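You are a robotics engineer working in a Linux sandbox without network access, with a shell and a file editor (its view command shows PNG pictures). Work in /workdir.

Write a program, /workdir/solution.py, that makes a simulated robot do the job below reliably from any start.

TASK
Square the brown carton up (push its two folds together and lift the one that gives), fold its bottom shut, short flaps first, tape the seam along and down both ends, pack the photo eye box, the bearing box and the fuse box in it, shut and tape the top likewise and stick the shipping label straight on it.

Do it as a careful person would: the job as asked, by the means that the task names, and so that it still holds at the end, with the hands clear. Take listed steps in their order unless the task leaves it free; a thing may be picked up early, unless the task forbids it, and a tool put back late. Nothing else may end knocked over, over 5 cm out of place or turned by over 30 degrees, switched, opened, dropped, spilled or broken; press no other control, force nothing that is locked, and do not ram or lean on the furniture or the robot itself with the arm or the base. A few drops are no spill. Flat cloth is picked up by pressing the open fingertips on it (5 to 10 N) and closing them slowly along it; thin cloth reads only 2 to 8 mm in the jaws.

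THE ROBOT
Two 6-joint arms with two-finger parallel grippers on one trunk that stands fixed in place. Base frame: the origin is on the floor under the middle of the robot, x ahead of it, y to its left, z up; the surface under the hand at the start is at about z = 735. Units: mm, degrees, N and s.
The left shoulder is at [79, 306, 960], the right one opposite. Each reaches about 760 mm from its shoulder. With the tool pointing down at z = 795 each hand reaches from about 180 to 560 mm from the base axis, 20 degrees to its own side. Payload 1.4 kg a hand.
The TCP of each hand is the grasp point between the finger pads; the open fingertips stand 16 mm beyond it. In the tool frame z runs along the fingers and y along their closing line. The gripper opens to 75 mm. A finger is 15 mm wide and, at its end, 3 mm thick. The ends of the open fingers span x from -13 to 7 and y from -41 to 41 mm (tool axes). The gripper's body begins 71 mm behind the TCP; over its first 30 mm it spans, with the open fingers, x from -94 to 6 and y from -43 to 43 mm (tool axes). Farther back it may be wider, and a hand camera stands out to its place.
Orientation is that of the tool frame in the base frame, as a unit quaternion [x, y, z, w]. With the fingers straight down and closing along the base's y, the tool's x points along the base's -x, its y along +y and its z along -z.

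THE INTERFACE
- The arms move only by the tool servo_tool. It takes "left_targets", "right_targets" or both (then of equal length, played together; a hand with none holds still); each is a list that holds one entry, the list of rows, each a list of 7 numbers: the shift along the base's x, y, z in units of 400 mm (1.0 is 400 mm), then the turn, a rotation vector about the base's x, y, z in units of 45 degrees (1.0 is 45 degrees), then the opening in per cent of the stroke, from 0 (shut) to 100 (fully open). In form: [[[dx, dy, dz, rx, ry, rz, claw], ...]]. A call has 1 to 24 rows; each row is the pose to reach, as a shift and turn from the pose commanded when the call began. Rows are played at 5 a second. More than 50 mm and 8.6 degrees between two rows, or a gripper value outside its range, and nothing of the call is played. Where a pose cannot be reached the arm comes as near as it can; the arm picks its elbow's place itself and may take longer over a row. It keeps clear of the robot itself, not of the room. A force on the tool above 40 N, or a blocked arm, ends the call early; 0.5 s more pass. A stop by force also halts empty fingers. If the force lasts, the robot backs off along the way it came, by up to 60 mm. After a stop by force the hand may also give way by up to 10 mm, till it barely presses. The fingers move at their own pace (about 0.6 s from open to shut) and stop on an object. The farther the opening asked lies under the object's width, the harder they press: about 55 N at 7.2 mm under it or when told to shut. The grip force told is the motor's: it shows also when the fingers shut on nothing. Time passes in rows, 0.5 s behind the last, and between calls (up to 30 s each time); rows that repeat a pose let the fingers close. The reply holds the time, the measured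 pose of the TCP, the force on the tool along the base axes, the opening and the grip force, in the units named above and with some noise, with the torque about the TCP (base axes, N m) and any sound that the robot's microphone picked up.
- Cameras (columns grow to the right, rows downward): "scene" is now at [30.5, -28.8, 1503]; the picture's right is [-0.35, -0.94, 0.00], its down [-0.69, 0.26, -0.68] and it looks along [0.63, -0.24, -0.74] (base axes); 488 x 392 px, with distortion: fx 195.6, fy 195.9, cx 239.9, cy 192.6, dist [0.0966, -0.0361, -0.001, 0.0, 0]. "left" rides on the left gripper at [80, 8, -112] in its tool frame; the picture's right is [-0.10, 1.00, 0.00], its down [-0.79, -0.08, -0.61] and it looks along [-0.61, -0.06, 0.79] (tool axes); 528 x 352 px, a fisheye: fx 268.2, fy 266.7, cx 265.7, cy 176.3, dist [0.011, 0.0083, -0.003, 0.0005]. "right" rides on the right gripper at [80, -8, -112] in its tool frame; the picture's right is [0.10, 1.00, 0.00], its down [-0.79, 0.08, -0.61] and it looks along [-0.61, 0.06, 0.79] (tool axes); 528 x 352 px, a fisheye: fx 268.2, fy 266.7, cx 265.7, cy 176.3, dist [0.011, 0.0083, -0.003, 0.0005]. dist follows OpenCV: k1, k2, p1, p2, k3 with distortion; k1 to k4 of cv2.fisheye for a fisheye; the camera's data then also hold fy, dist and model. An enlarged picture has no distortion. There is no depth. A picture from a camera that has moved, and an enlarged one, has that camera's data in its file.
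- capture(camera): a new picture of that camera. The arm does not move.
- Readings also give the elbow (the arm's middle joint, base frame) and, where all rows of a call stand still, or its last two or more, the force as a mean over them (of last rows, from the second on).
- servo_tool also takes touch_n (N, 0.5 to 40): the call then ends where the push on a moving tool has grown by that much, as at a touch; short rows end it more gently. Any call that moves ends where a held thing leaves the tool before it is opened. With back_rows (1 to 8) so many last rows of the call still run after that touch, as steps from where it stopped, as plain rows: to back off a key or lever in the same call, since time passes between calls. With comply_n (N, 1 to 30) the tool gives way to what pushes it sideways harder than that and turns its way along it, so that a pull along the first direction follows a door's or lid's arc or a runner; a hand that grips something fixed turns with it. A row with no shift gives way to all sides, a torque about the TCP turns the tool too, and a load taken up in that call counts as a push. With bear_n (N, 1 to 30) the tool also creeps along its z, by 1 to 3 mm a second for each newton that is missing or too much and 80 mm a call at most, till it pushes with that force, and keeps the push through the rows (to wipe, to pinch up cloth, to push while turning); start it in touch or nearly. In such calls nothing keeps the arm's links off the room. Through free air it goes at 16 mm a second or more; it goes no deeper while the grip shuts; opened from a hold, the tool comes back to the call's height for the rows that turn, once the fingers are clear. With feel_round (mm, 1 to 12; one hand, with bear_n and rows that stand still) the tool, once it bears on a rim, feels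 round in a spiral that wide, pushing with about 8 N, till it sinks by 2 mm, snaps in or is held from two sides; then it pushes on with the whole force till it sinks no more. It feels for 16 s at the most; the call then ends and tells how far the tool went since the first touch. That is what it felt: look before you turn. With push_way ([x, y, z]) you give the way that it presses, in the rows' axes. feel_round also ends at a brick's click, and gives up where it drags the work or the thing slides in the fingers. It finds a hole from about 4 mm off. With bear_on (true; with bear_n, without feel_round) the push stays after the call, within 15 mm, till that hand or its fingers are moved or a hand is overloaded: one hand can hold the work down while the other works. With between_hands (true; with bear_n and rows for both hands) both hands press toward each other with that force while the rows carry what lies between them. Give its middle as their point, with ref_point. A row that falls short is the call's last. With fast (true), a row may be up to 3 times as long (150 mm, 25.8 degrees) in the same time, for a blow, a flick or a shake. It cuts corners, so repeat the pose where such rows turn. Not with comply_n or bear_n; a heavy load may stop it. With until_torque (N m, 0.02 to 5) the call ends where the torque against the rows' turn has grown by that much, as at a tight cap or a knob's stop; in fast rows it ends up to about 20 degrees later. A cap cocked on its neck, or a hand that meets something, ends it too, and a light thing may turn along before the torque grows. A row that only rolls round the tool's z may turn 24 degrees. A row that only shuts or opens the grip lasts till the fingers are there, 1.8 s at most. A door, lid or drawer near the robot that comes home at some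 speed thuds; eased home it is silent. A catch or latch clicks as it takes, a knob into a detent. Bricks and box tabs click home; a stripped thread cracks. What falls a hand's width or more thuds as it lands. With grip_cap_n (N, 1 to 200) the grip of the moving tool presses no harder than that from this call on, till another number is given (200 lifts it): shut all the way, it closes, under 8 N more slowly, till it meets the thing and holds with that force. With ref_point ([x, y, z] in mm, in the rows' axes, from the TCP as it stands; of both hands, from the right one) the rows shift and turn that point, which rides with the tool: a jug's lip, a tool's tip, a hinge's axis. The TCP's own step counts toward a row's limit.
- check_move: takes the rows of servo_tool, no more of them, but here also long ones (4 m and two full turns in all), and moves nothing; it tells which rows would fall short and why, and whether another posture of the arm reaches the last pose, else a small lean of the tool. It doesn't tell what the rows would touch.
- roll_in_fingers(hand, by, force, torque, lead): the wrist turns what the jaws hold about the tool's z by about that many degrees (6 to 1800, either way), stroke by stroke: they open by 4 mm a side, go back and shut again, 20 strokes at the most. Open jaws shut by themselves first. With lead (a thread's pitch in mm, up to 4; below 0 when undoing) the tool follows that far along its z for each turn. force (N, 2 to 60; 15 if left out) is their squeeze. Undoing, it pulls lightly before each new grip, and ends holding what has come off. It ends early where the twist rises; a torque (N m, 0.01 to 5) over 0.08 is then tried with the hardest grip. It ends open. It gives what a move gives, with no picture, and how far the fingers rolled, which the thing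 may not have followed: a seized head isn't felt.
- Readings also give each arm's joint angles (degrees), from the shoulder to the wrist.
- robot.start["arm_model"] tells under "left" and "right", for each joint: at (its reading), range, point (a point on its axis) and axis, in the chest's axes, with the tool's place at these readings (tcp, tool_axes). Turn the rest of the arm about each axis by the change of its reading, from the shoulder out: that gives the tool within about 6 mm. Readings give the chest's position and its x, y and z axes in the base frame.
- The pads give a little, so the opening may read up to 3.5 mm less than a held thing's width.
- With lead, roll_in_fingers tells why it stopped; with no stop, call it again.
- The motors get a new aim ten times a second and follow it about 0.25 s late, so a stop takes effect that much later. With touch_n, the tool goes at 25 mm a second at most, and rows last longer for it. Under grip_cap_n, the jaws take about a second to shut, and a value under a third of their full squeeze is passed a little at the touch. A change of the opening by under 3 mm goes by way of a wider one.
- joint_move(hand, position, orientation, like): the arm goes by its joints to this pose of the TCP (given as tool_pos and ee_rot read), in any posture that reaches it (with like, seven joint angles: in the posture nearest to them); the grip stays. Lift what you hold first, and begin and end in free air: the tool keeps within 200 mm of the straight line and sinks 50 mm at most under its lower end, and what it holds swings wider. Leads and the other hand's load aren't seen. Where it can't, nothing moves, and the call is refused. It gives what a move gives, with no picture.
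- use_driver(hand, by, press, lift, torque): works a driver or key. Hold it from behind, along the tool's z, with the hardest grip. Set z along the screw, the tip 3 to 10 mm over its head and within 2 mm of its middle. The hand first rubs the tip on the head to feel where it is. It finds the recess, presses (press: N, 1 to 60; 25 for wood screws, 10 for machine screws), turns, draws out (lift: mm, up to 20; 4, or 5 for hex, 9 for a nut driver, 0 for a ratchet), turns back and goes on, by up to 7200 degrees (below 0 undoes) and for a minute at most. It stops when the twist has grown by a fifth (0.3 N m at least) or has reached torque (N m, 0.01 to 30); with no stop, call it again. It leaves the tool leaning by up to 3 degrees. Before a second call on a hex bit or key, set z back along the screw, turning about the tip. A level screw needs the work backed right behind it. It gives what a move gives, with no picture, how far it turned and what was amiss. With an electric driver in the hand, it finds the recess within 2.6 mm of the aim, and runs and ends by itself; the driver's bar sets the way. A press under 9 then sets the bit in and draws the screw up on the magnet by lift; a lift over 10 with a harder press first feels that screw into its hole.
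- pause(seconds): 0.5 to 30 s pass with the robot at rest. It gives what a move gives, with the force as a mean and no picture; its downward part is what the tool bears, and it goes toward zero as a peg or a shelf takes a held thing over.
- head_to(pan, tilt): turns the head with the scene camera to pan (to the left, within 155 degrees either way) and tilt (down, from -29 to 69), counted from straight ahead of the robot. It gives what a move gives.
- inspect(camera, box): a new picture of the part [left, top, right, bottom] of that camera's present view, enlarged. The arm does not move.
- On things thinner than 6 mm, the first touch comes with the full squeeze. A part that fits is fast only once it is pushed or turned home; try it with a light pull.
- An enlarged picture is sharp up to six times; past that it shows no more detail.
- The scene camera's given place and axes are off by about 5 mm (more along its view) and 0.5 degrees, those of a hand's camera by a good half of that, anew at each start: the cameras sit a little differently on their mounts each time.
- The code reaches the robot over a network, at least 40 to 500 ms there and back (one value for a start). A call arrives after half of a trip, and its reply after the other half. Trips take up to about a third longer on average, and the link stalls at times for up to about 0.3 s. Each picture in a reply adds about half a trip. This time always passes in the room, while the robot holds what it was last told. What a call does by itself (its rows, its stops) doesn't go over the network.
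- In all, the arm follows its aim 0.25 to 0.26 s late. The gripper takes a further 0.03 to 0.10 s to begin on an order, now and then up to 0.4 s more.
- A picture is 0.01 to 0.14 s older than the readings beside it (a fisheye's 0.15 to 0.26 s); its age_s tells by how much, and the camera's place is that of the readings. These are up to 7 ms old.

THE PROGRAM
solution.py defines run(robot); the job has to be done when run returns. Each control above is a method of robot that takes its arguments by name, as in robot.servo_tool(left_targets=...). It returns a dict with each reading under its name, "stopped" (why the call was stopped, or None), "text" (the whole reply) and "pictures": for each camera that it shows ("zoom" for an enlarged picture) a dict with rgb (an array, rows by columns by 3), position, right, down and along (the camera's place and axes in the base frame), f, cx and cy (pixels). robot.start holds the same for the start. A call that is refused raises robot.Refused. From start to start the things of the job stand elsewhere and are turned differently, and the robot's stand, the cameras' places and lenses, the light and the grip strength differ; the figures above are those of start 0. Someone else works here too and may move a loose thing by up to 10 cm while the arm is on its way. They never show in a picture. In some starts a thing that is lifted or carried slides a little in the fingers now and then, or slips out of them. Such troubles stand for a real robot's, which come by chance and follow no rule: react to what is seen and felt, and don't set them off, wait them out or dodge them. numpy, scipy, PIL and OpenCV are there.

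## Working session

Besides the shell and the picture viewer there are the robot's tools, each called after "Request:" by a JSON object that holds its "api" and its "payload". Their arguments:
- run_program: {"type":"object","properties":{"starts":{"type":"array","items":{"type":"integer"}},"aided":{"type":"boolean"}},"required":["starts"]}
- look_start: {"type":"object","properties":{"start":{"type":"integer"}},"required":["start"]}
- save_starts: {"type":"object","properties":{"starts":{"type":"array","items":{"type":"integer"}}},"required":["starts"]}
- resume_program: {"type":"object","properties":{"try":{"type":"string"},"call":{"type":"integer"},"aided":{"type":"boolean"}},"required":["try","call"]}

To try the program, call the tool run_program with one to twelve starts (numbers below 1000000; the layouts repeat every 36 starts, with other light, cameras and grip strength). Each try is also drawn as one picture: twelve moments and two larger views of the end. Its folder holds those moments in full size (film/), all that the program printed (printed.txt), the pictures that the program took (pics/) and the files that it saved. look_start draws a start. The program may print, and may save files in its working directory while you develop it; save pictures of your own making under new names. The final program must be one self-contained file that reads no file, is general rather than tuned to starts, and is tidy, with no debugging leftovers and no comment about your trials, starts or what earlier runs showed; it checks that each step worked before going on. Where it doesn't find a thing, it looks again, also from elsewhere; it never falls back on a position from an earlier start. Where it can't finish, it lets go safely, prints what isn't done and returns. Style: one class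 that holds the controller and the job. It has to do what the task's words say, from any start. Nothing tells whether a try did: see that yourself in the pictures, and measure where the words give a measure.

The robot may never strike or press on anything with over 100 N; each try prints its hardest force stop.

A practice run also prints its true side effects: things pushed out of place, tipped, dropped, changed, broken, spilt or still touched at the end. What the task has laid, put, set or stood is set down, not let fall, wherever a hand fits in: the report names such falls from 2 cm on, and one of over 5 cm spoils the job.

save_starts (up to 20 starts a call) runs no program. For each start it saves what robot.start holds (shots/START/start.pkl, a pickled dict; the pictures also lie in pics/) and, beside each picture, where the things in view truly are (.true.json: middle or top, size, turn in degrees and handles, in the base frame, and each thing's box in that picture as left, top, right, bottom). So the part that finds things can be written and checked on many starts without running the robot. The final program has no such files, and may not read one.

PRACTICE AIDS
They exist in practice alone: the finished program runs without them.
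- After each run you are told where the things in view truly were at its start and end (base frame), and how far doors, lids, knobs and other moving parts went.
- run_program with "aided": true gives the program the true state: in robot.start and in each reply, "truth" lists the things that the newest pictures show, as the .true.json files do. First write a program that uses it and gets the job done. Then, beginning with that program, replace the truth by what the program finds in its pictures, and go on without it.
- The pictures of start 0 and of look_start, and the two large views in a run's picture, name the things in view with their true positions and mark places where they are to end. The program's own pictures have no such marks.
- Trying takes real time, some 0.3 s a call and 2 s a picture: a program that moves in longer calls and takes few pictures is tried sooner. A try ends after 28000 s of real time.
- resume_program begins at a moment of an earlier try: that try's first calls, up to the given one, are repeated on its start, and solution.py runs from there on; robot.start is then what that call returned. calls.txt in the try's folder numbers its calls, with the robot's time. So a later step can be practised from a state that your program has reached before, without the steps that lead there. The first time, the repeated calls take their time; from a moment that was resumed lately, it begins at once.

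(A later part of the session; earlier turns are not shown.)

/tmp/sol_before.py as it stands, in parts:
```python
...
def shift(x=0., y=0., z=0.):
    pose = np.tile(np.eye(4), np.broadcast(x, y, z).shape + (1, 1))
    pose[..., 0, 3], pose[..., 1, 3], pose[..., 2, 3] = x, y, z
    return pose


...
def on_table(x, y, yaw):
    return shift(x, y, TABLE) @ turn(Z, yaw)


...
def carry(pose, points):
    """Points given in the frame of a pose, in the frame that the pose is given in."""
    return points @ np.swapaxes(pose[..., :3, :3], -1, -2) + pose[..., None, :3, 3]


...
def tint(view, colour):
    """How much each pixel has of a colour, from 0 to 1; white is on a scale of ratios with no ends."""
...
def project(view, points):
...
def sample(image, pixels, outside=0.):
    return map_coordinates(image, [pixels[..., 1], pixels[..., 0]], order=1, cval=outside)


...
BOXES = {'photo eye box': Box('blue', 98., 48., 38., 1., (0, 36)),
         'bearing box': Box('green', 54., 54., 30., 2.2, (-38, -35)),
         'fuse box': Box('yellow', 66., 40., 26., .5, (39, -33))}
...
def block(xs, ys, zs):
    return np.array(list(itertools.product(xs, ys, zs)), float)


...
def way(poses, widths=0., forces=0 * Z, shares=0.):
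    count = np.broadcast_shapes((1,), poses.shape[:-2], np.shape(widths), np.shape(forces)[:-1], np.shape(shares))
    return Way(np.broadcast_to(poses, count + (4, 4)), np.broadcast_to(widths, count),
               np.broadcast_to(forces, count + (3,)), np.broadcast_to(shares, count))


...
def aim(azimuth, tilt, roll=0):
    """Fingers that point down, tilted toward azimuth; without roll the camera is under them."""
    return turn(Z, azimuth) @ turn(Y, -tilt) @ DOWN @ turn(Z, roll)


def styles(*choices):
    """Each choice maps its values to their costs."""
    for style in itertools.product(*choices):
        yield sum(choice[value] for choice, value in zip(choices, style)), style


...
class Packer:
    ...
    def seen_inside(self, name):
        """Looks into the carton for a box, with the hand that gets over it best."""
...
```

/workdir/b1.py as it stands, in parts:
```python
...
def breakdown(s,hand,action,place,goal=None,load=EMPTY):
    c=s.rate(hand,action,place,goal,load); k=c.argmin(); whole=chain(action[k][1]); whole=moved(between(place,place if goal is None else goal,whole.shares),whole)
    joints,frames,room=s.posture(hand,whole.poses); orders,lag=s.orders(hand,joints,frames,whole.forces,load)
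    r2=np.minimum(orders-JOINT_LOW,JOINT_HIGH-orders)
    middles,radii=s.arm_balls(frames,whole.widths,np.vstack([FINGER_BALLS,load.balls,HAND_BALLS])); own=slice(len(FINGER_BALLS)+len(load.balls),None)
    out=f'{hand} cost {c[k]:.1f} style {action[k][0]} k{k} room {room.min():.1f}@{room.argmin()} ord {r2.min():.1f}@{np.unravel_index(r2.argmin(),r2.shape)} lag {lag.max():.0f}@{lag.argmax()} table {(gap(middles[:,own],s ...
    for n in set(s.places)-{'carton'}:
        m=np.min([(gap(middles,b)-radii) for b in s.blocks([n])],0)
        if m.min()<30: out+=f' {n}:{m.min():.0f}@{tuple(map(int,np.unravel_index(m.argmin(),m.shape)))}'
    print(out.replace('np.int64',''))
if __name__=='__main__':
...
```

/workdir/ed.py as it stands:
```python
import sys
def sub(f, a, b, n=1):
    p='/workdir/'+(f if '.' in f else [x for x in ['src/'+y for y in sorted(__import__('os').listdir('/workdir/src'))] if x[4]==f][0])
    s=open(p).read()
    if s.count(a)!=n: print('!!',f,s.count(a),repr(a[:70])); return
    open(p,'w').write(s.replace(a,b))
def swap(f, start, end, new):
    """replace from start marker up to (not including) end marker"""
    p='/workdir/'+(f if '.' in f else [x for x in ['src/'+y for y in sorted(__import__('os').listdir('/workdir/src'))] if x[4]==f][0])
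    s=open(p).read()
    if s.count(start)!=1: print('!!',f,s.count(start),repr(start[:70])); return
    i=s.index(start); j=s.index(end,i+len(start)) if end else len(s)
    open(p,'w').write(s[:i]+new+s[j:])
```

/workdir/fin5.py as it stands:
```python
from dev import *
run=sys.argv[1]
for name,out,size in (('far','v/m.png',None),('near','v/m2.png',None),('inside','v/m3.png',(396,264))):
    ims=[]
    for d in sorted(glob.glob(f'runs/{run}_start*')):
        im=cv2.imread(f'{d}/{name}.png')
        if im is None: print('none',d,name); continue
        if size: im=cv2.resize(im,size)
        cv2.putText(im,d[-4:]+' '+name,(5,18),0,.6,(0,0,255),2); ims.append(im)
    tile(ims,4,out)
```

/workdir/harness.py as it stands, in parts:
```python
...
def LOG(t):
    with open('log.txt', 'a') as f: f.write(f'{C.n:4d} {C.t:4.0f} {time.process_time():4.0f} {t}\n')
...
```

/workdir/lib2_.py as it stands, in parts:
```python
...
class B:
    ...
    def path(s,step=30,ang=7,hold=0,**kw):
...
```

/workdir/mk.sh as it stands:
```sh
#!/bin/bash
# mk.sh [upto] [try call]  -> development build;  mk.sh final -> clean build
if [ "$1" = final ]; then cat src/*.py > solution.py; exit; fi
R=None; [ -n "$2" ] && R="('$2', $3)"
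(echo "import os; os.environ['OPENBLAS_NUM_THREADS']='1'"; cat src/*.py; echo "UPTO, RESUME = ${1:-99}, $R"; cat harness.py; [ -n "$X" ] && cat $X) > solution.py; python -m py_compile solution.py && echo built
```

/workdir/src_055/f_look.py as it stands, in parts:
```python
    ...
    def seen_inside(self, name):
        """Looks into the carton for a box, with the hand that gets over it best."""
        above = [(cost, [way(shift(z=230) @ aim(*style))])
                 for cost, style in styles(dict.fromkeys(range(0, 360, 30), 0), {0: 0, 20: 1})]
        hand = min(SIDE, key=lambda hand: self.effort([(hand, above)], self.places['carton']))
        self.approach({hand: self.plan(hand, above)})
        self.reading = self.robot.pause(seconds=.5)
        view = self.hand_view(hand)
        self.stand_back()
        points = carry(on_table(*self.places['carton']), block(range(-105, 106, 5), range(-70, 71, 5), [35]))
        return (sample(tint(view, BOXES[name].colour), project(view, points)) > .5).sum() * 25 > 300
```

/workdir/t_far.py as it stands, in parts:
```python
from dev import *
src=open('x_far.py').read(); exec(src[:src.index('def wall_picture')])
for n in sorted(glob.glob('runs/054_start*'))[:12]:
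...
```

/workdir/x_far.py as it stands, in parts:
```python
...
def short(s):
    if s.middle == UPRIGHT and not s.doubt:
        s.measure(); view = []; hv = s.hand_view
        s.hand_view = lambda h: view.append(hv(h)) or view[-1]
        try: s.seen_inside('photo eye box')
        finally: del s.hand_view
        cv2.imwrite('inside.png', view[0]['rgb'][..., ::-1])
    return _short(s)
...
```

```bash
cd /workdir && cat > /tmp/e.py <<'EOF'
import sys; sys.path.insert(0,'/workdir')
from ed import *
sub('f','''        above = [(cost, [way(shift(z=230) @ aim(*style))])
                 for cost, style in styles(dict.fromkeys(range(0, 360, 30), 0), {0: 0, 20: 1})]
''','''        above = [(cost, [way(shift(z=230) @ aim(*style))])
                 for cost, style in styles(dict.fromkeys(range(0, 360, 30), 0), {0: 0, 15: 0, 28: 2}, {90: 0, -90: 0})]
''')
sub('x_far.py',"""        try: s.seen_inside('photo eye box')
        finally: del s.hand_view
""","""        try: s.seen_inside('bearing box')
        finally: del s.hand_view
        points = carry(on_table(*s.places['carton']), block(range(-105, 106, 5), range(-70, 71, 5), [35]))
        LOG('areas ' + str([(sample(tint(view[0], b.colour), project(view[0], points)) > .5).sum() * 25 for b in BOXES.values()]))
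""")
EOF
python /tmp/e.py; awk 'length>120' src/*.py; X=x_far.py ./mk.sh
```

```text
built
```

Request:
{"api": "run_program", "payload": {"starts": [2032,2033,2034,2035,2036,2037,2038,2039,2040,2041,2042,2043], "aided": true}}

```text
start 2032: the program ran to its end; ended at 1146 s after 483 calls; force stops 0; side effects: none; picture: runs/057_start2032/film.png
truly, at the start (base frame, mm): brown carton middle [361.0, -275.0, 737.0], turned -90.0 degrees; photo eye box middle [262.0, -6.0, 754.0], turned 115.0 degrees; brown carton inside top [316.0, -275.0, 813.0], turned -90.0 degrees; bearing box middle [524.0, -127.0, 750.0], turned 85.0 degrees; fuse box middle [412.0, 126.0, 748.0], turned -152.0 degrees; shipping label middle [536.0, -25.0, 810.0], turned -90.0 degrees; brown carton left bottom flap middle [276.0, -240.0, 743.0], turned to 0.0 degrees (shut 90.0, open 0.0); brown carton front bottom flap middle [272.0, -275.0, 737.0], turned to 0.0 degrees (shut 90.0, open 0.0); brown carton left wall middle [361.0, -240.0, 743.0], turned to 2.0 degrees (shut 90.0, open 0.0); brown carton back bottom flap middle [272.0, -425.0, 746.0], turned to 0.0 degrees (shut 90.0, open 0.0); brown carton back wall middle [361.0, -425.0, 746.0], turned to 178.0 degrees (shut 90.0, open 0.0); brown carton left top flap middle [446.0, -240.0, 743.0], turned to 0.0 degrees (shut 90.0, open 0.0); brown carton front top flap middle [450.0, -275.0, 737.0], turned to 0.0 degrees (shut 90.0, open 0.0); brown carton back top flap middle [450.0, -425.0, 746.0], turned to 0.0 degrees (shut 90.0, open 0.0); label feeder middle [562.0, -25.0, 772.0], turned -90.0 degrees
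truly, at the end (base frame, mm): brown carton middle [479.0, -107.0, 787.0], turned -3.0 degrees; brown carton inside top [475.0, -184.0, 743.0], turned -3.0 degrees; fuse box middle [506.0, -217.0, 755.0], turned -4.0 degrees; shipping label middle [473.0, -153.0, 840.0], turned -93.0 degrees; red tape gun middle [389.0, -686.0, 764.0], turned 9.0 degrees
truly, parts that move: brown carton left bottom flap turns from 90 (shut) to 0 (open) degrees: 0 at the start, 0 to 158.8 on the way, 89.7 at the end; brown carton front bottom flap turns from 90 (shut) to 0 (open) degrees: 0 at the start, -0.4 to 90.8 on the way, 90 at the end; brown carton left wall turns from 90 (shut) to 0 (open) degrees: 2 at the start, 2 to 135 on the way, 90.5 at the end; brown carton back bottom flap turns from 90 (shut) to 0 (open) degrees: 0 at the start, -0.9 to 91 on the way, 90 at the end; brown carton back wall turns from 90 (shut) to 0 (open) degrees: 178 at the start, 45 to 178 on the way, 89.5 at the end; brown carton left top flap turns from 90 (shut) to 0 (open) degrees: 0 at the start, -1.5 to 155.1 on the way, 93.6 at the end; brown carton front top flap turns from 90 (shut) to 0 (open) degrees: 0 at the start, -5.6 to 90.5 on the way, 90.5 at the end; brown carton back top flap turns from 90 (shut) to 0 (open) degrees: 0 at the start, -0.1 to 90.6 on the way, 90.3 at the end

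start 2033: the program ran to its end; ended at 1039 s after 433 calls; force stops 0; side effects: none; picture: runs/057_start2033/film.png
truly, at the start (base frame, mm): brown carton middle [411.0, -225.0, 737.0], turned -90.0 degrees; photo eye box middle [283.0, -29.0, 754.0], turned 4.0 degrees; brown carton inside top [366.0, -225.0, 813.0], turned -90.0 degrees; bearing box middle [345.0, 99.0, 750.0], turned 62.0 degrees; fuse box middle [481.0, 106.0, 748.0], turned -100.0 degrees; shipping label middle [586.0, 25.0, 810.0], turned -90.0 degrees; brown carton front bottom flap middle [322.0, -225.0, 737.0], turned to 0.0 degrees (shut 90.0, open 0.0); brown carton left bottom flap middle [326.0, -190.0, 743.0], turned to 0.0 degrees (shut 90.0, open 0.0); brown carton back bottom flap middle [322.0, -375.0, 746.0], turned to 0.0 degrees (shut 90.0, open 0.0); brown carton left wall middle [411.0, -190.0, 743.0], turned to 2.0 degrees (shut 90.0, open 0.0); brown carton back wall middle [411.0, -375.0, 746.0], turned to 178.0 degrees (shut 90.0, open 0.0); brown carton left top flap middle [496.0, -190.0, 743.0], turned to 0.0 degrees (shut 90.0, open 0.0); brown carton front top flap middle [500.0, -225.0, 737.0], turned to 0.0 degrees (shut 90.0, open 0.0); brown carton back top flap middle [500.0, -375.0, 746.0], turned to 0.0 degrees (shut 90.0, open 0.0)
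truly, at the end (base frame, mm): brown carton middle [430.0, -58.0, 787.0], turned 6.0 degrees; shipping label middle [437.0, -103.0, 840.0], turned -84.0 degrees
truly, parts that move: brown carton front bottom flap turns from 90 (shut) to 0 (open) degrees: 0 at the start, -0.2 to 90.4 on the way, 90 at the end; brown carton left bottom flap turns from 90 (shut) to 0 (open) degrees: 0 at the start, 0 to 159 on the way, 89.7 at the end; brown carton back bottom flap turns from 90 (shut) to 0 (open) degrees: 0 at the start, -1.5 to 90.5 on the way, 90 at the end; brown carton left wall turns from 90 (shut) to 0 (open) degrees: 2 at the start, 2 to 135 on the way, 87.6 at the end; brown carton back wall turns from 90 (shut) to 0 (open) degrees: 178 at the start, 45 to 178 on the way, 92.4 at the end; brown carton left top flap turns from 90 (shut) to 0 (open) degrees: 0 at the start, -1.2 to 157.3 on the way, 93.4 at the end; brown carton front top flap turns from 90 (shut) to 0 (open) degrees: 0 at the start, -2.4 to 90.4 on the way, 90.4 at the end; brown carton back top flap turns from 90 (shut) to 0 (open) degrees: 0 at the start, 0 to 90.4 on the way, 90.1 at the end

start 2034: the program ran to its end; ended at 1281 s after 487 calls; force stops 0; side effects: none; picture: runs/057_start2034/film.png
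truly, at the start (base frame, mm): brown carton middle [511.0, -225.0, 737.0], turned -90.0 degrees; photo eye box middle [411.0, 91.0, 754.0], turned -116.0 degrees; brown carton inside top [466.0, -225.0, 813.0], turned -90.0 degrees; bearing box middle [578.0, -10.0, 750.0], turned -131.0 degrees; fuse box middle [367.0, -11.0, 748.0], turned 22.0 degrees; shipping label middle [686.0, 25.0, 810.0], turned -90.0 degrees; brown carton left bottom flap middle [426.0, -190.0, 743.0], turned to 0.0 degrees (shut 90.0, open 0.0); brown carton front bottom flap middle [422.0, -225.0, 737.0], turned to 0.0 degrees (shut 90.0, open 0.0); brown carton back bottom flap middle [422.0, -375.0, 746.0], turned to 0.0 degrees (shut 90.0, open 0.0); brown carton left wall middle [511.0, -190.0, 743.0], turned to 2.0 degrees (shut 90.0, open 0.0); brown carton back wall middle [511.0, -375.0, 746.0], turned to 178.0 degrees (shut 90.0, open 0.0); brown carton left top flap middle [596.0, -190.0, 743.0], turned to 0.0 degrees (shut 90.0, open 0.0); brown carton front top flap middle [600.0, -225.0, 737.0], turned to 0.0 degrees (shut 90.0, open 0.0); brown carton back top flap middle [600.0, -375.0, 746.0], turned to 0.0 degrees (shut 90.0, open 0.0); label feeder middle [712.0, 25.0, 772.0], turned -90.0 degrees
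truly, at the end (base frame, mm): brown carton middle [445.0, -86.0, 787.0], turned 1.0 degrees; fuse box middle [492.0, -196.0, 755.0], turned 2.0 degrees; shipping label middle [449.0, -131.0, 840.0], turned -89.0 degrees
truly, parts that move: brown carton left bottom flap turns from 90 (shut) to 0 (open) degrees: 0 at the start, 0 to 155.1 on the way, 89.7 at the end; brown carton front bottom flap turns from 90 (shut) to 0 (open) degrees: 0 at the start, 0 to 90.4 on the way, 90 at the end; brown carton back bottom flap turns from 90 (shut) to 0 (open) degrees: 0 at the start, 0 to 90.4 on the way, 90 at the end; brown carton left wall turns from 90 (shut) to 0 (open) degrees: 2 at the start, 2 to 135 on the way, 87.5 at the end; brown carton back wall turns from 90 (shut) to 0 (open) degrees: 178 at the start, 45 to 178 on the way, 92.5 at the end; brown carton left top flap turns from 90 (shut) to 0 (open) degrees: 0 at the start, 0 to 154 on the way, 92.8 at the end; brown carton front top flap turns from 90 (shut) to 0 (open) degrees: 0 at the start, -2.1 to 90.4 on the way, 90.2 at the end; brown carton back top flap turns from 90 (shut) to 0 (open) degrees: 0 at the start, 0 to 90.4 on the way, 90.1 at the end

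start 2035: the program ran to its end; ended at 1287 s after 511 calls; force stops 0; side effects: none; picture: runs/057_start2035/film.png
truly, at the start (base frame, mm): brown carton middle [478.0, -260.0, 737.0], turned 13.0 degrees; photo eye box middle [410.0, 181.0, 754.0], turned 29.0 degrees; brown carton inside top [488.0, -304.0, 813.0], turned 13.0 degrees; bearing box middle [590.0, 278.0, 750.0], turned -66.0 degrees; fuse box middle [510.0, 47.0, 748.0], turned 91.0 degrees; shipping label middle [607.0, 51.0, 810.0], turned -104.0 degrees; brown carton left top flap middle [425.0, -185.0, 743.0], turned to 0.0 degrees (shut 90.0, open 0.0); brown carton left wall middle [444.0, -268.0, 743.0], turned to 2.0 degrees (shut 90.0, open 0.0); brown carton front top flap middle [458.0, -174.0, 737.0], turned to 0.0 degrees (shut 90.0, open 0.0); brown carton left bottom flap middle [463.0, -351.0, 743.0], turned to 0.0 degrees (shut 90.0, open 0.0); brown carton front bottom flap middle [498.0, -347.0, 737.0], turned to 0.0 degrees (shut 90.0, open 0.0); brown carton back top flap middle [604.0, -140.0, 746.0], turned to 0.0 degrees (shut 90.0, open 0.0); brown carton back wall middle [624.0, -227.0, 746.0], turned to 178.0 degrees (shut 90.0, open 0.0); brown carton right top flap middle [639.0, -136.0, 739.0], turned to -0.0 degrees (shut 90.0, open 0.0); brown carton back bottom flap middle [644.0, -313.0, 746.0], turned to 0.0 degrees (shut 90.0, open 0.0); label feeder middle [633.0, 45.0, 772.0], turned -104.0 degrees
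truly, at the end (base frame, mm): brown carton middle [448.0, -200.0, 787.0], turned -175.0 degrees; shipping label middle [435.0, -93.0, 840.0], turned -85.0 degrees
truly, parts that move: brown carton left top flap turns from 90 (shut) to 0 (open) degrees: 0 at the start, -1.5 to 155.2 on the way, 90.4 at the end; brown carton left wall turns from 90 (shut) to 0 (open) degrees: 2 at the start, 2 to 135 on the way, 87.5 at the end; brown carton front top flap turns from 90 (shut) to 0 (open) degrees: 0 at the start, 0 to 90.4 on the way, 90.2 at the end; brown carton left bottom flap turns from 90 (shut) to 0 (open) degrees: 0 at the start, 0 to 159.5 on the way, 89.7 at the end; brown carton front bottom flap turns from 90 (shut) to 0 (open) degrees: 0 at the start, 0 to 90.5 on the way, 90 at the end; brown carton back top flap turns from 90 (shut) to 0 (open) degrees: 0 at the start, -2.2 to 90.4 on the way, 90.3 at the end; brown carton back wall turns from 90 (shut) to 0 (open) degrees: 178 at the start, 45 to 178 on the way, 92.5 at the end; brown carton right top flap turns from 90 (shut) to 0 (open) degrees: -0 at the start, -0 to 167.1 on the way, 91.2 at the end

start 2036: the program ran to its end; ended at 1160 s after 476 calls; force stops 0; side effects: none; picture: runs/057_start2036/film.png
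truly, at the start (base frame, mm): brown carton middle [393.0, -208.0, 737.0], turned -89.0 degrees; photo eye box middle [326.0, 65.0, 754.0], turned 20.0 degrees; brown carton inside top [349.0, -209.0, 813.0], turned -89.0 degrees; bearing box middle [436.0, 24.0, 750.0], turned -169.0 degrees; fuse box middle [456.0, 170.0, 748.0], turned 69.0 degrees; shipping label middle [599.0, -33.0, 810.0], turned -57.0 degrees; brown carton back bottom flap middle [307.0, -360.0, 746.0], turned to 0.0 degrees (shut 90.0, open 0.0); brown carton back wall middle [396.0, -358.0, 746.0], turned to 178.0 degrees (shut 90.0, open 0.0); brown carton front bottom flap middle [305.0, -210.0, 737.0], turned to 0.0 degrees (shut 90.0, open 0.0); brown carton left bottom flap middle [308.0, -175.0, 743.0], turned to 0.0 degrees (shut 90.0, open 0.0); brown carton left wall middle [393.0, -173.0, 743.0], turned to 2.0 degrees (shut 90.0, open 0.0); brown carton back top flap middle [485.0, -356.0, 746.0], turned to 0.0 degrees (shut 90.0, open 0.0); brown carton front top flap middle [482.0, -207.0, 737.0], turned to 0.0 degrees (shut 90.0, open 0.0); brown carton left top flap middle [478.0, -171.0, 743.0], turned to 0.0 degrees (shut 90.0, open 0.0); red tape gun middle [435.0, -579.0, 764.0], turned 29.0 degrees
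truly, at the end (base frame, mm): brown carton middle [411.0, -88.0, 787.0], turned -157.0 degrees; shipping label middle [387.0, -42.0, 840.0], turned -67.0 degrees
truly, parts that move: brown carton back bottom flap turns from 90 (shut) to 0 (open) degrees: 0 at the start, -1.2 to 90.4 on the way, 90 at the end; brown carton back wall turns from 90 (shut) to 0 (open) degrees: 178 at the start, 45 to 178 on the way, 92.6 at the end; brown carton front bottom flap turns from 90 (shut) to 0 (open) degrees: 0 at the start, 0 to 90.5 on the way, 90 at the end; brown carton left bottom flap turns from 90 (shut) to 0 (open) degrees: 0 at the start, 0 to 157.5 on the way, 89.7 at the end; brown carton left wall turns from 90 (shut) to 0 (open) degrees: 2 at the start, 2 to 135 on the way, 87.4 at the end; brown carton back top flap turns from 90 (shut) to 0 (open) degrees: 0 at the start, -5.9 to 90.4 on the way, 90.2 at the end; brown carton front top flap turns from 90 (shut) to 0 (open) degrees: 0 at the start, -1.1 to 90.4 on the way, 90.3 at the end; brown carton left top flap turns from 90 (shut) to 0 (open) degrees: 0 at the start, 0 to 152.9 on the way, 92.3 at the end

start 2037: the program ran to its end; ended at 1516 s after 549 calls; force stops 0; side effects: none; picture: runs/057_start2037/film.png
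truly, at the start (base frame, mm): brown carton middle [305.0, -122.0, 737.0], turned -74.0 degrees; photo eye box middle [284.0, 66.0, 754.0], turned -25.0 degrees; brown carton inside top [262.0, -134.0, 813.0], turned -74.0 degrees; bearing box middle [384.0, 169.0, 750.0], turned -49.0 degrees; fuse box middle [444.0, 310.0, 748.0], turned -36.0 degrees; shipping label middle [527.0, 55.0, 810.0], turned -65.0 degrees; brown carton left wall middle [295.0, -89.0, 743.0], turned to 2.0 degrees (shut 90.0, open 0.0); brown carton left bottom flap middle [213.0, -112.0, 743.0], turned to 0.0 degrees (shut 90.0, open 0.0); brown carton left top flap middle [377.0, -66.0, 743.0], turned to 0.0 degrees (shut 90.0, open 0.0); brown carton front bottom flap middle [219.0, -146.0, 737.0], turned to 0.0 degrees (shut 90.0, open 0.0); brown carton front top flap middle [390.0, -98.0, 737.0], turned to 0.0 degrees (shut 90.0, open 0.0); label feeder middle [551.0, 66.0, 772.0], turned -65.0 degrees; brown carton back wall middle [345.0, -267.0, 746.0], turned to 178.0 degrees (shut 90.0, open 0.0); brown carton back bottom flap middle [260.0, -291.0, 746.0], turned to 0.0 degrees (shut 90.0, open 0.0); brown carton back top flap middle [431.0, -243.0, 746.0], turned to 0.0 degrees (shut 90.0, open 0.0)
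truly, at the end (base frame, mm): brown carton middle [456.0, -212.0, 787.0], turned -176.0 degrees; shipping label middle [449.0, -166.0, 840.0], turned -87.0 degrees; red tape gun middle [391.0, -475.0, 764.0], turned 1.0 degrees
truly, parts that move: brown carton left wall turns from 90 (shut) to 0 (open) degrees: 2 at the start, 2 to 135 on the way, 87.4 at the end; brown carton left bottom flap turns from 90 (shut) to 0 (open) degrees: 0 at the start, 0 to 158.9 on the way, 89.7 at the end; brown carton left top flap turns from 90 (shut) to 0 (open) degrees: 0 at the start, 0 to 154.1 on the way, 93 at the end; brown carton front bottom flap turns from 90 (shut) to 0 (open) degrees: 0 at the start, 0 to 90.5 on the way, 90 at the end; brown carton front top flap turns from 90 (shut) to 0 (open) degrees: 0 at the start, 0 to 90.4 on the way, 90.3 at the end; brown carton back wall turns from 90 (shut) to 0 (open) degrees: 178 at the start, 45 to 178 on the way, 92.6 at the end; brown carton back bottom flap turns from 90 (shut) to 0 (open) degrees: 0 at the start, -1.3 to 90.4 on the way, 90 at the end; brown carton back top flap turns from 90 (shut) to 0 (open) degrees: 0 at the start, -2.2 to 90.4 on the way, 90.2 at the end

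start 2038: the program ran to its end; ended at 1148 s after 464 calls; force stops 0; side effects: none; picture: runs/057_start2038/film.png
truly, at the start (base frame, mm): photo eye box middle [320.0, 56.0, 754.0], turned -78.0 degrees; brown carton inside top [378.0, -142.0, 813.0], turned -109.0 degrees; bearing box middle [420.0, 108.0, 750.0], turned -25.0 degrees; fuse box middle [374.0, 234.0, 748.0], turned -131.0 degrees; shipping label middle [603.0, 56.0, 810.0], turned -71.0 degrees; brown carton front bottom flap middle [336.0, -128.0, 737.0], turned to 0.0 degrees (shut 90.0, open 0.0); brown carton left bottom flap middle [351.0, -96.0, 743.0], turned to 0.0 degrees (shut 90.0, open 0.0); brown carton left wall middle [432.0, -123.0, 743.0], turned to 2.0 degrees (shut 90.0, open 0.0); brown carton back bottom flap middle [289.0, -270.0, 746.0], turned to 0.0 degrees (shut 90.0, open 0.0); brown carton back wall middle [373.0, -298.0, 746.0], turned to 178.0 degrees (shut 90.0, open 0.0); brown carton front top flap middle [505.0, -184.0, 737.0], turned to 0.0 degrees (shut 90.0, open 0.0); brown carton left top flap middle [512.0, -150.0, 743.0], turned to 0.0 degrees (shut 90.0, open 0.0); brown carton back top flap middle [457.0, -326.0, 746.0], turned to 0.0 degrees (shut 90.0, open 0.0); label feeder middle [627.0, 65.0, 772.0], turned -71.0 degrees; red tape gun middle [495.0, -509.0, 764.0], turned -4.0 degrees
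truly, at the end (base frame, mm): brown carton middle [444.0, -103.0, 787.0], turned 22.0 degrees; shipping label middle [460.0, -148.0, 840.0], turned -68.0 degrees
truly, parts that move: brown carton front bottom flap turns from 90 (shut) to 0 (open) degrees: 0 at the start, -0.6 to 90.6 on the way, 90 at the end; brown carton left bottom flap turns from 90 (shut) to 0 (open) degrees: 0 at the start, 0 to 156.4 on the way, 89.7 at the end; brown carton left wall turns from 90 (shut) to 0 (open) degrees: 2 at the start, 2 to 135 on the way, 89.2 at the end; brown carton back bottom flap turns from 90 (shut) to 0 (open) degrees: 0 at the start, -0.7 to 90.7 on the way, 90 at the end; brown carton back wall turns from 90 (shut) to 0 (open) degrees: 178 at the start, 45 to 178 on the way, 90.8 at the end; brown carton front top flap turns from 90 (shut) to 0 (open) degrees: 0 at the start, -4.6 to 90.4 on the way, 90.4 at the end; brown carton left top flap turns from 90 (shut) to 0 (open) degrees: 0 at the start, -1.7 to 153.9 on the way, 92.5 at the end; brown carton back top flap turns from 90 (shut) to 0 (open) degrees: 0 at the start, -0.4 to 90.6 on the way, 90.2 at the end

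start 2039: the program ran to its end; ended at 1249 s after 496 calls; force stops 0; side effects: none; picture: runs/057_start2039/film.png
truly, at the start (base frame, mm): brown carton middle [349.0, -120.0, 737.0], turned -75.0 degrees; photo eye box middle [325.0, 68.0, 754.0], turned 171.0 degrees; brown carton inside top [306.0, -132.0, 813.0], turned -75.0 degrees; bearing box middle [526.0, -5.0, 750.0], turned 56.0 degrees; fuse box middle [373.0, 175.0, 748.0], turned -135.0 degrees; shipping label middle [557.0, 125.0, 810.0], turned -91.0 degrees; brown carton left wall middle [339.0, -86.0, 743.0], turned to 2.0 degrees (shut 90.0, open 0.0); brown carton front top flap middle [434.0, -97.0, 737.0], turned to 0.0 degrees (shut 90.0, open 0.0); brown carton left top flap middle [421.0, -64.0, 743.0], turned to 0.0 degrees (shut 90.0, open 0.0); brown carton front bottom flap middle [263.0, -144.0, 737.0], turned to 0.0 degrees (shut 90.0, open 0.0); brown carton left bottom flap middle [258.0, -109.0, 743.0], turned to 0.0 degrees (shut 90.0, open 0.0); brown carton back wall middle [388.0, -265.0, 746.0], turned to 178.0 degrees (shut 90.0, open 0.0); brown carton back top flap middle [474.0, -241.0, 746.0], turned to 0.0 degrees (shut 90.0, open 0.0); brown carton back bottom flap middle [302.0, -288.0, 746.0], turned to 0.0 degrees (shut 90.0, open 0.0); label feeder middle [583.0, 124.0, 772.0], turned -91.0 degrees; red tape gun middle [417.0, -475.0, 764.0], turned 12.0 degrees
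truly, at the end (base frame, mm): brown carton middle [415.0, -10.0, 787.0], turned 17.0 degrees; shipping label middle [450.0, -112.0, 840.0], turned -73.0 degrees
truly, parts that move: brown carton left wall turns from 90 (shut) to 0 (open) degrees: 2 at the start, 2 to 135 on the way, 88.1 at the end; brown carton front top flap turns from 90 (shut) to 0 (open) degrees: 0 at the start, -4.7 to 90.3 on the way, 90.2 at the end; brown carton left top flap turns from 90 (shut) to 0 (open) degrees: 0 at the start, 0 to 166.9 on the way, 89.9 at the end; brown carton front bottom flap turns from 90 (shut) to 0 (open) degrees: 0 at the start, -0.2 to 90.5 on the way, 90 at the end; brown carton left bottom flap turns from 90 (shut) to 0 (open) degrees: 0 at the start, 0 to 158.8 on the way, 89.7 at the end; brown carton back wall turns from 90 (shut) to 0 (open) degrees: 178 at the start, 45 to 178 on the way, 91.9 at the end; brown carton back top flap turns from 90 (shut) to 0 (open) degrees: 0 at the start, -0.4 to 90.4 on the way, 90.2 at the end; brown carton back bottom flap turns from 90 (shut) to 0 (open) degrees: 0 at the start, 0 to 90.6 on the way, 90 at the end

start 2040: the program ran to its end; ended at 1200 s after 456 calls; force stops 0; side effects: none; picture: runs/057_start2040/film.png
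truly, at the start (base frame, mm): photo eye box middle [476.0, 108.0, 754.0], turned 100.0 degrees; brown carton inside top [469.0, -94.0, 813.0], turned -91.0 degrees; bearing box middle [322.0, 187.0, 750.0], turned -112.0 degrees; fuse box middle [296.0, -79.0, 748.0], turned -109.0 degrees; shipping label middle [584.0, 168.0, 810.0], turned -84.0 degrees; brown carton front bottom flap middle [425.0, -94.0, 737.0], turned to 0.0 degrees (shut 90.0, open 0.0); brown carton left bottom flap middle [430.0, -59.0, 743.0], turned to 0.0 degrees (shut 90.0, open 0.0); brown carton back bottom flap middle [423.0, -244.0, 746.0], turned to 0.0 degrees (shut 90.0, open 0.0); brown carton left wall middle [515.0, -60.0, 743.0], turned to 2.0 degrees (shut 90.0, open 0.0); brown carton back wall middle [512.0, -245.0, 746.0], turned to 178.0 degrees (shut 90.0, open 0.0); brown carton left top flap middle [600.0, -61.0, 743.0], turned to 0.0 degrees (shut 90.0, open 0.0); brown carton front top flap middle [603.0, -96.0, 737.0], turned to 0.0 degrees (shut 90.0, open 0.0); brown carton back top flap middle [601.0, -246.0, 746.0], turned to 0.0 degrees (shut 90.0, open 0.0); label feeder middle [610.0, 171.0, 772.0], turned -84.0 degrees
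truly, at the end (base frame, mm): brown carton middle [415.0, 9.0, 787.0], turned 19.0 degrees; shipping label middle [434.0, -37.0, 840.0], turned -71.0 degrees
truly, parts that move: brown carton front bottom flap turns from 90 (shut) to 0 (open) degrees: 0 at the start, 0 to 90.6 on the way, 90 at the end; brown carton left bottom flap turns from 90 (shut) to 0 (open) degrees: 0 at the start, 0 to 156.8 on the way, 89.7 at the end; brown carton back bottom flap turns from 90 (shut) to 0 (open) degrees: 0 at the start, 0 to 90.7 on the way, 90 at the end; brown carton left wall turns from 90 (shut) to 0 (open) degrees: 2 at the start, 2 to 135 on the way, 89.3 at the end; brown carton back wall turns from 90 (shut) to 0 (open) degrees: 178 at the start, 45 to 178 on the way, 90.7 at the end; brown carton left top flap turns from 90 (shut) to 0 (open) degrees: 0 at the start, -1.6 to 157.5 on the way, 93.2 at the end; brown carton front top flap turns from 90 (shut) to 0 (open) degrees: 0 at the start, -3.1 to 90.5 on the way, 90.4 at the end; brown carton back top flap turns from 90 (shut) to 0 (open) degrees: 0 at the start, -0.8 to 90.6 on the way, 90.2 at the end

start 2041: the program ran to its end; ended at 1259 s after 445 calls; force stops 0; side effects: none; picture: runs/057_start2041/film.png
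truly, at the start (base frame, mm): brown carton middle [337.0, -215.0, 737.0], turned -75.0 degrees; photo eye box middle [271.0, -4.0, 754.0], turned -93.0 degrees; brown carton inside top [294.0, -227.0, 813.0], turned -75.0 degrees; bearing box middle [435.0, -9.0, 750.0], turned -81.0 degrees; fuse box middle [394.0, 181.0, 748.0], turned -23.0 degrees; shipping label middle [562.0, 113.0, 810.0], turned -102.0 degrees; brown carton left wall middle [328.0, -181.0, 743.0], turned to 2.0 degrees (shut 90.0, open 0.0); brown carton left bottom flap middle [246.0, -203.0, 743.0], turned to 0.0 degrees (shut 90.0, open 0.0); brown carton front bottom flap middle [251.0, -238.0, 737.0], turned to 0.0 degrees (shut 90.0, open 0.0); brown carton back wall middle [375.0, -360.0, 746.0], turned to 178.0 degrees (shut 90.0, open 0.0); brown carton back bottom flap middle [289.0, -383.0, 746.0], turned to 0.0 degrees (shut 90.0, open 0.0); brown carton left top flap middle [410.0, -159.0, 743.0], turned to 0.0 degrees (shut 90.0, open 0.0); brown carton front top flap middle [423.0, -192.0, 737.0], turned to 0.0 degrees (shut 90.0, open 0.0); brown carton back top flap middle [461.0, -337.0, 746.0], turned to 0.0 degrees (shut 90.0, open 0.0); red tape gun middle [442.0, -557.0, 764.0], turned 15.0 degrees
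truly, at the end (base frame, mm): brown carton middle [356.0, 15.0, 787.0], turned 16.0 degrees; shipping label middle [371.0, -28.0, 840.0], turned -74.0 degrees
truly, parts that move: brown carton left wall turns from 90 (shut) to 0 (open) degrees: 2 at the start, 2 to 135 on the way, 87.5 at the end; brown carton left bottom flap turns from 90 (shut) to 0 (open) degrees: 0 at the start, 0 to 159.6 on the way, 89.7 at the end; brown carton front bottom flap turns from 90 (shut) to 0 (open) degrees: 0 at the start, -0.2 to 90.4 on the way, 90 at the end; brown carton back wall turns from 90 (shut) to 0 (open) degrees: 178 at the start, 45 to 178 on the way, 92.5 at the end; brown carton back bottom flap turns from 90 (shut) to 0 (open) degrees: 0 at the start, -1.5 to 90.4 on the way, 90 at the end; brown carton left top flap turns from 90 (shut) to 0 (open) degrees: 0 at the start, -1.5 to 157.5 on the way, 94.7 at the end; brown carton front top flap turns from 90 (shut) to 0 (open) degrees: 0 at the start, -3.5 to 90.4 on the way, 90.4 at the end; brown carton back top flap turns from 90 (shut) to 0 (open) degrees: 0 at the start, -0.1 to 90.4 on the way, 90.1 at the end

start 2042: the program ran to its end; ended at 1304 s after 524 calls; force stops 0; side effects: none; picture: runs/057_start2042/film.png
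truly, at the start (base frame, mm): brown carton middle [455.0, -353.0, 737.0], turned -130.0 degrees; photo eye box middle [324.0, -171.0, 754.0], turned 18.0 degrees; brown carton inside top [421.0, -324.0, 813.0], turned -130.0 degrees; bearing box middle [379.0, 21.0, 750.0], turned 11.0 degrees; fuse box middle [323.0, 140.0, 748.0], turned -145.0 degrees; shipping label middle [489.0, -15.0, 810.0], turned -95.0 degrees; brown carton back bottom flap middle [291.0, -410.0, 746.0], turned to 0.0 degrees (shut 90.0, open 0.0); brown carton back wall middle [359.0, -467.0, 746.0], turned to 178.0 degrees (shut 90.0, open 0.0); brown carton front bottom flap middle [387.0, -295.0, 737.0], turned to 0.0 degrees (shut 90.0, open 0.0); brown carton left bottom flap middle [413.0, -271.0, 743.0], turned to 0.0 degrees (shut 90.0, open 0.0); brown carton left wall middle [478.0, -326.0, 743.0], turned to 2.0 degrees (shut 90.0, open 0.0); brown carton back top flap middle [427.0, -524.0, 746.0], turned to 0.0 degrees (shut 90.0, open 0.0); brown carton front top flap middle [523.0, -410.0, 737.0], turned to 0.0 degrees (shut 90.0, open 0.0); brown carton left top flap middle [543.0, -380.0, 743.0], turned to 0.0 degrees (shut 90.0, open 0.0); red tape gun middle [425.0, -672.0, 764.0], turned 17.0 degrees; label feeder middle [515.0, -17.0, 772.0], turned -95.0 degrees
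truly, at the end (base frame, mm): brown carton middle [472.0, -102.0, 787.0], turned -2.0 degrees; bearing box middle [442.0, -218.0, 756.0], turned 179.0 degrees; fuse box middle [504.0, -215.0, 755.0], turned 179.0 degrees; shipping label middle [470.0, -147.0, 840.0], turned -93.0 degrees
truly, parts that move: brown carton back bottom flap turns from 90 (shut) to 0 (open) degrees: 0 at the start, -1.5 to 90.4 on the way, 90 at the end; brown carton back wall turns from 90 (shut) to 0 (open) degrees: 178 at the start, 45 to 178 on the way, 92.6 at the end; brown carton front bottom flap turns from 90 (shut) to 0 (open) degrees: 0 at the start, -1.4 to 90.4 on the way, 90 at the end; brown carton left bottom flap turns from 90 (shut) to 0 (open) degrees: 0 at the start, 0 to 156.1 on the way, 89.7 at the end; brown carton left wall turns from 90 (shut) to 0 (open) degrees: 2 at the start, 2 to 135 on the way, 87.4 at the end; brown carton back top flap turns from 90 (shut) to 0 (open) degrees: 0 at the start, -0.4 to 90.4 on the way, 90.1 at the end; brown carton front top flap turns from 90 (shut) to 0 (open) degrees: 0 at the start, -2.9 to 90.4 on the way, 90.3 at the end; brown carton left top flap turns from 90 (shut) to 0 (open) degrees: 0 at the start, -1.2 to 154.3 on the way, 92.8 at the end

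start 2043: the program ran to its end; ended at 1619 s after 574 calls; force stops 3, the hardest at 40 N; side effects: none; picture: runs/057_start2043/film.png
truly, at the start (base frame, mm): photo eye box middle [357.0, -40.0, 754.0], turned 31.0 degrees; brown carton inside top [393.0, -252.0, 813.0], turned -119.0 degrees; bearing box middle [600.0, -176.0, 750.0], turned -123.0 degrees; fuse box middle [335.0, 65.0, 748.0], turned -19.0 degrees; shipping label middle [463.0, 0.0, 810.0], turned -87.0 degrees; brown carton back wall middle [358.0, -404.0, 746.0], turned to 178.0 degrees (shut 90.0, open 0.0); brown carton back bottom flap middle [281.0, -361.0, 746.0], turned to 0.0 degrees (shut 90.0, open 0.0); brown carton right bottom flap middle [267.0, -393.0, 739.0], turned to -0.0 degrees (shut 90.0, open 0.0); brown carton back top flap middle [436.0, -448.0, 746.0], turned to 0.0 degrees (shut 90.0, open 0.0); brown carton front bottom flap middle [354.0, -230.0, 737.0], turned to 0.0 degrees (shut 90.0, open 0.0); brown carton left wall middle [449.0, -243.0, 743.0], turned to 2.0 degrees (shut 90.0, open 0.0); brown carton left bottom flap middle [375.0, -201.0, 743.0], turned to 0.0 degrees (shut 90.0, open 0.0); brown carton front top flap middle [509.0, -317.0, 737.0], turned to 0.0 degrees (shut 90.0, open 0.0); brown carton left top flap middle [523.0, -285.0, 743.0], turned to 0.0 degrees (shut 90.0, open 0.0); label feeder middle [489.0, 2.0, 772.0], turned -87.0 degrees; red tape gun middle [411.0, -658.0, 764.0], turned -3.0 degrees
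truly, at the end (base frame, mm): brown carton middle [476.0, -88.0, 787.0], turned 1.0 degrees; shipping label middle [473.0, -136.0, 840.0], turned -90.0 degrees; red tape gun middle [404.0, -655.0, 764.0], turned -4.0 degrees
truly, parts that move: brown carton back wall turns from 90 (shut) to 0 (open) degrees: 178 at the start, 45 to 178 on the way, 92.5 at the end; brown carton back bottom flap turns from 90 (shut) to 0 (open) degrees: 0 at the start, -1.4 to 90.4 on the way, 90 at the end; brown carton right bottom flap turns from 90 (shut) to 0 (open) degrees: -0 at the start, -0 to 157.8 on the way, 89.7 at the end; brown carton back top flap turns from 90 (shut) to 0 (open) degrees: 0 at the start, -0.6 to 90.4 on the way, 90.1 at the end; brown carton front bottom flap turns from 90 (shut) to 0 (open) degrees: 0 at the start, -0.7 to 90.4 on the way, 90 at the end; brown carton left wall turns from 90 (shut) to 0 (open) degrees: 2 at the start, 2 to 135 on the way, 87.5 at the end; brown carton left bottom flap turns from 90 (shut) to 0 (open) degrees: 0 at the start, 0 to 158 on the way, 89.7 at the end; brown carton front top flap turns from 90 (shut) to 0 (open) degrees: 0 at the start, -2.5 to 90.4 on the way, 90.3 at the end
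```

```bash
cd /workdir && ./mk.sh final && rm -rf src_057 && cp -r src src_057; python fin5.py 057; for d in runs/057_start*; do echo "== ${d:14} $(cat $d/printed.txt | head -3) $(grep areas $d/log.txt | sed 's/np.int64//g' | cut -c16-) $(grep label_on_top $d/log.txt | tail -1 | cut -c30-)"; grep -E "let_go|STOP|REFUSED" $d/log.txt | grep -v "STOP.*left the tool" | cut -c1-200; done; python - <<'EOF'
import cv2, numpy as np
a,b=cv2.imread('v/m.png'),cv2.imread('v/m2.png'); cv2.imwrite('v/m.png',cv2.resize(np.hstack([a,b]),None,fx=.55,fy=.55,interpolation=cv2.INTER_AREA))
cv2.imwrite('v/m3.png',cv2.resize(cv2.imread('v/m3.png'),None,fx=.8,fy=.8,interpolation=cv2.INTER_AREA))
EOF
```

```text
none runs/057_start2042 far
== 2032  areas [(2775), (925), (3300)] [-2.6 31.4  0.4]
== 2033  areas [(2525), (1325), (4050)] [-0.  31.9  0.1]
== 2034  areas [(2625), (475), (2775)] [ 0.5 31.6  0.6]
== 2035  areas [(2150), (1425), (2350)] [-0.  31.2  0.5]
== 2036  areas [(1800), (600), (2800)] [ -1.5 -25.7  -0. ]
== 2037  areas [(2350), (0), (1600)] [ -0.2 -30.9  -0.6]
  86  187   13 let_go RuntimeError: the photo eye box is not in the fingers
 369  992   73 let_go RuntimeError: stopped in row 8 (left hand): the held thing left the tool; the commanded pose is now the measured one
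== 2038  areas [(2625), (425), (2075)] [-3.6 29.4 -0. ]
== 2039  areas [(2600), (925), (2075)] [  2.7 -31.4   0.3]
== 2040  areas [(3300), (100), (2325)] [ 2.5 28.2  0.9]
== 2041  areas [(3150), (1225), (2550)] [-0.6 32.   0.1]
== 2042  areas [(2600), (475), (1850)] [-3.3 31.8  0.6]
 101  179   14 STOP servo_tool stopped in row 24 (left hand): the arm was blocked; the commanded pose is now the measured [63, 55, 0, 88, 5, 115, 105] [-37, 40, 0, 102, 12, 93, 16]
 103  180   14 let_go RuntimeError: stopped in row 24 (left hand): the arm was blocked; the commanded pose is now the measured one
 172  435   44 let_go RuntimeError: the short flaps stay up
== 2043  areas [(2625), (1150), (2300)] [-5.5 29.6 -0.2]
 131  316   28 STOP servo_tool stopped in row 7 (left hand): the force on the tool passed its limit at 40 N (the readings [53, 50, 0, 115, -35, 96, 97] [-56, 48, 0, 94, 37, 64, -13]
 133  319   28 let_go RuntimeError: stopped in row 7 (left hand): the force on the tool passed its limit at 40 N (the readings are from after the stop); the commanded pose is now the measured one
 151  389   39 STOP servo_tool stopped in row 6 (left hand): the force on the tool passed its limit at 40 N (the readings [54, 50, 0, 116, -36, 97, 98] [-56, 48, 0, 94, 37, 64, -13]
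 153  391   39 let_go RuntimeError: stopped in row 6 (left hand): the force on the tool passed its limit at 40 N (the readings are from after the stop); the commanded pose is now the measured one
 171  460   51 STOP servo_tool stopped in row 6 (left hand): the force on the tool passed its limit at 40 N (the readings [54, 50, 0, 117, -36, 96, 97] [-56, 48, 0, 94, 37, 64, -13]
 173  462   51 let_go RuntimeError: stopped in row 6 (left hand): the force on the tool passed its limit at 40 N (the readings are from after the stop); the commanded pose is now the measured one
 213  611   62 let_go RuntimeError: the carton is not between the hands[ WARN:0@0.805] global loadsave.cpp:275 findDecoder imread_('runs/057_start2042/far.png'): can't open/read file: check file path/integrity
```

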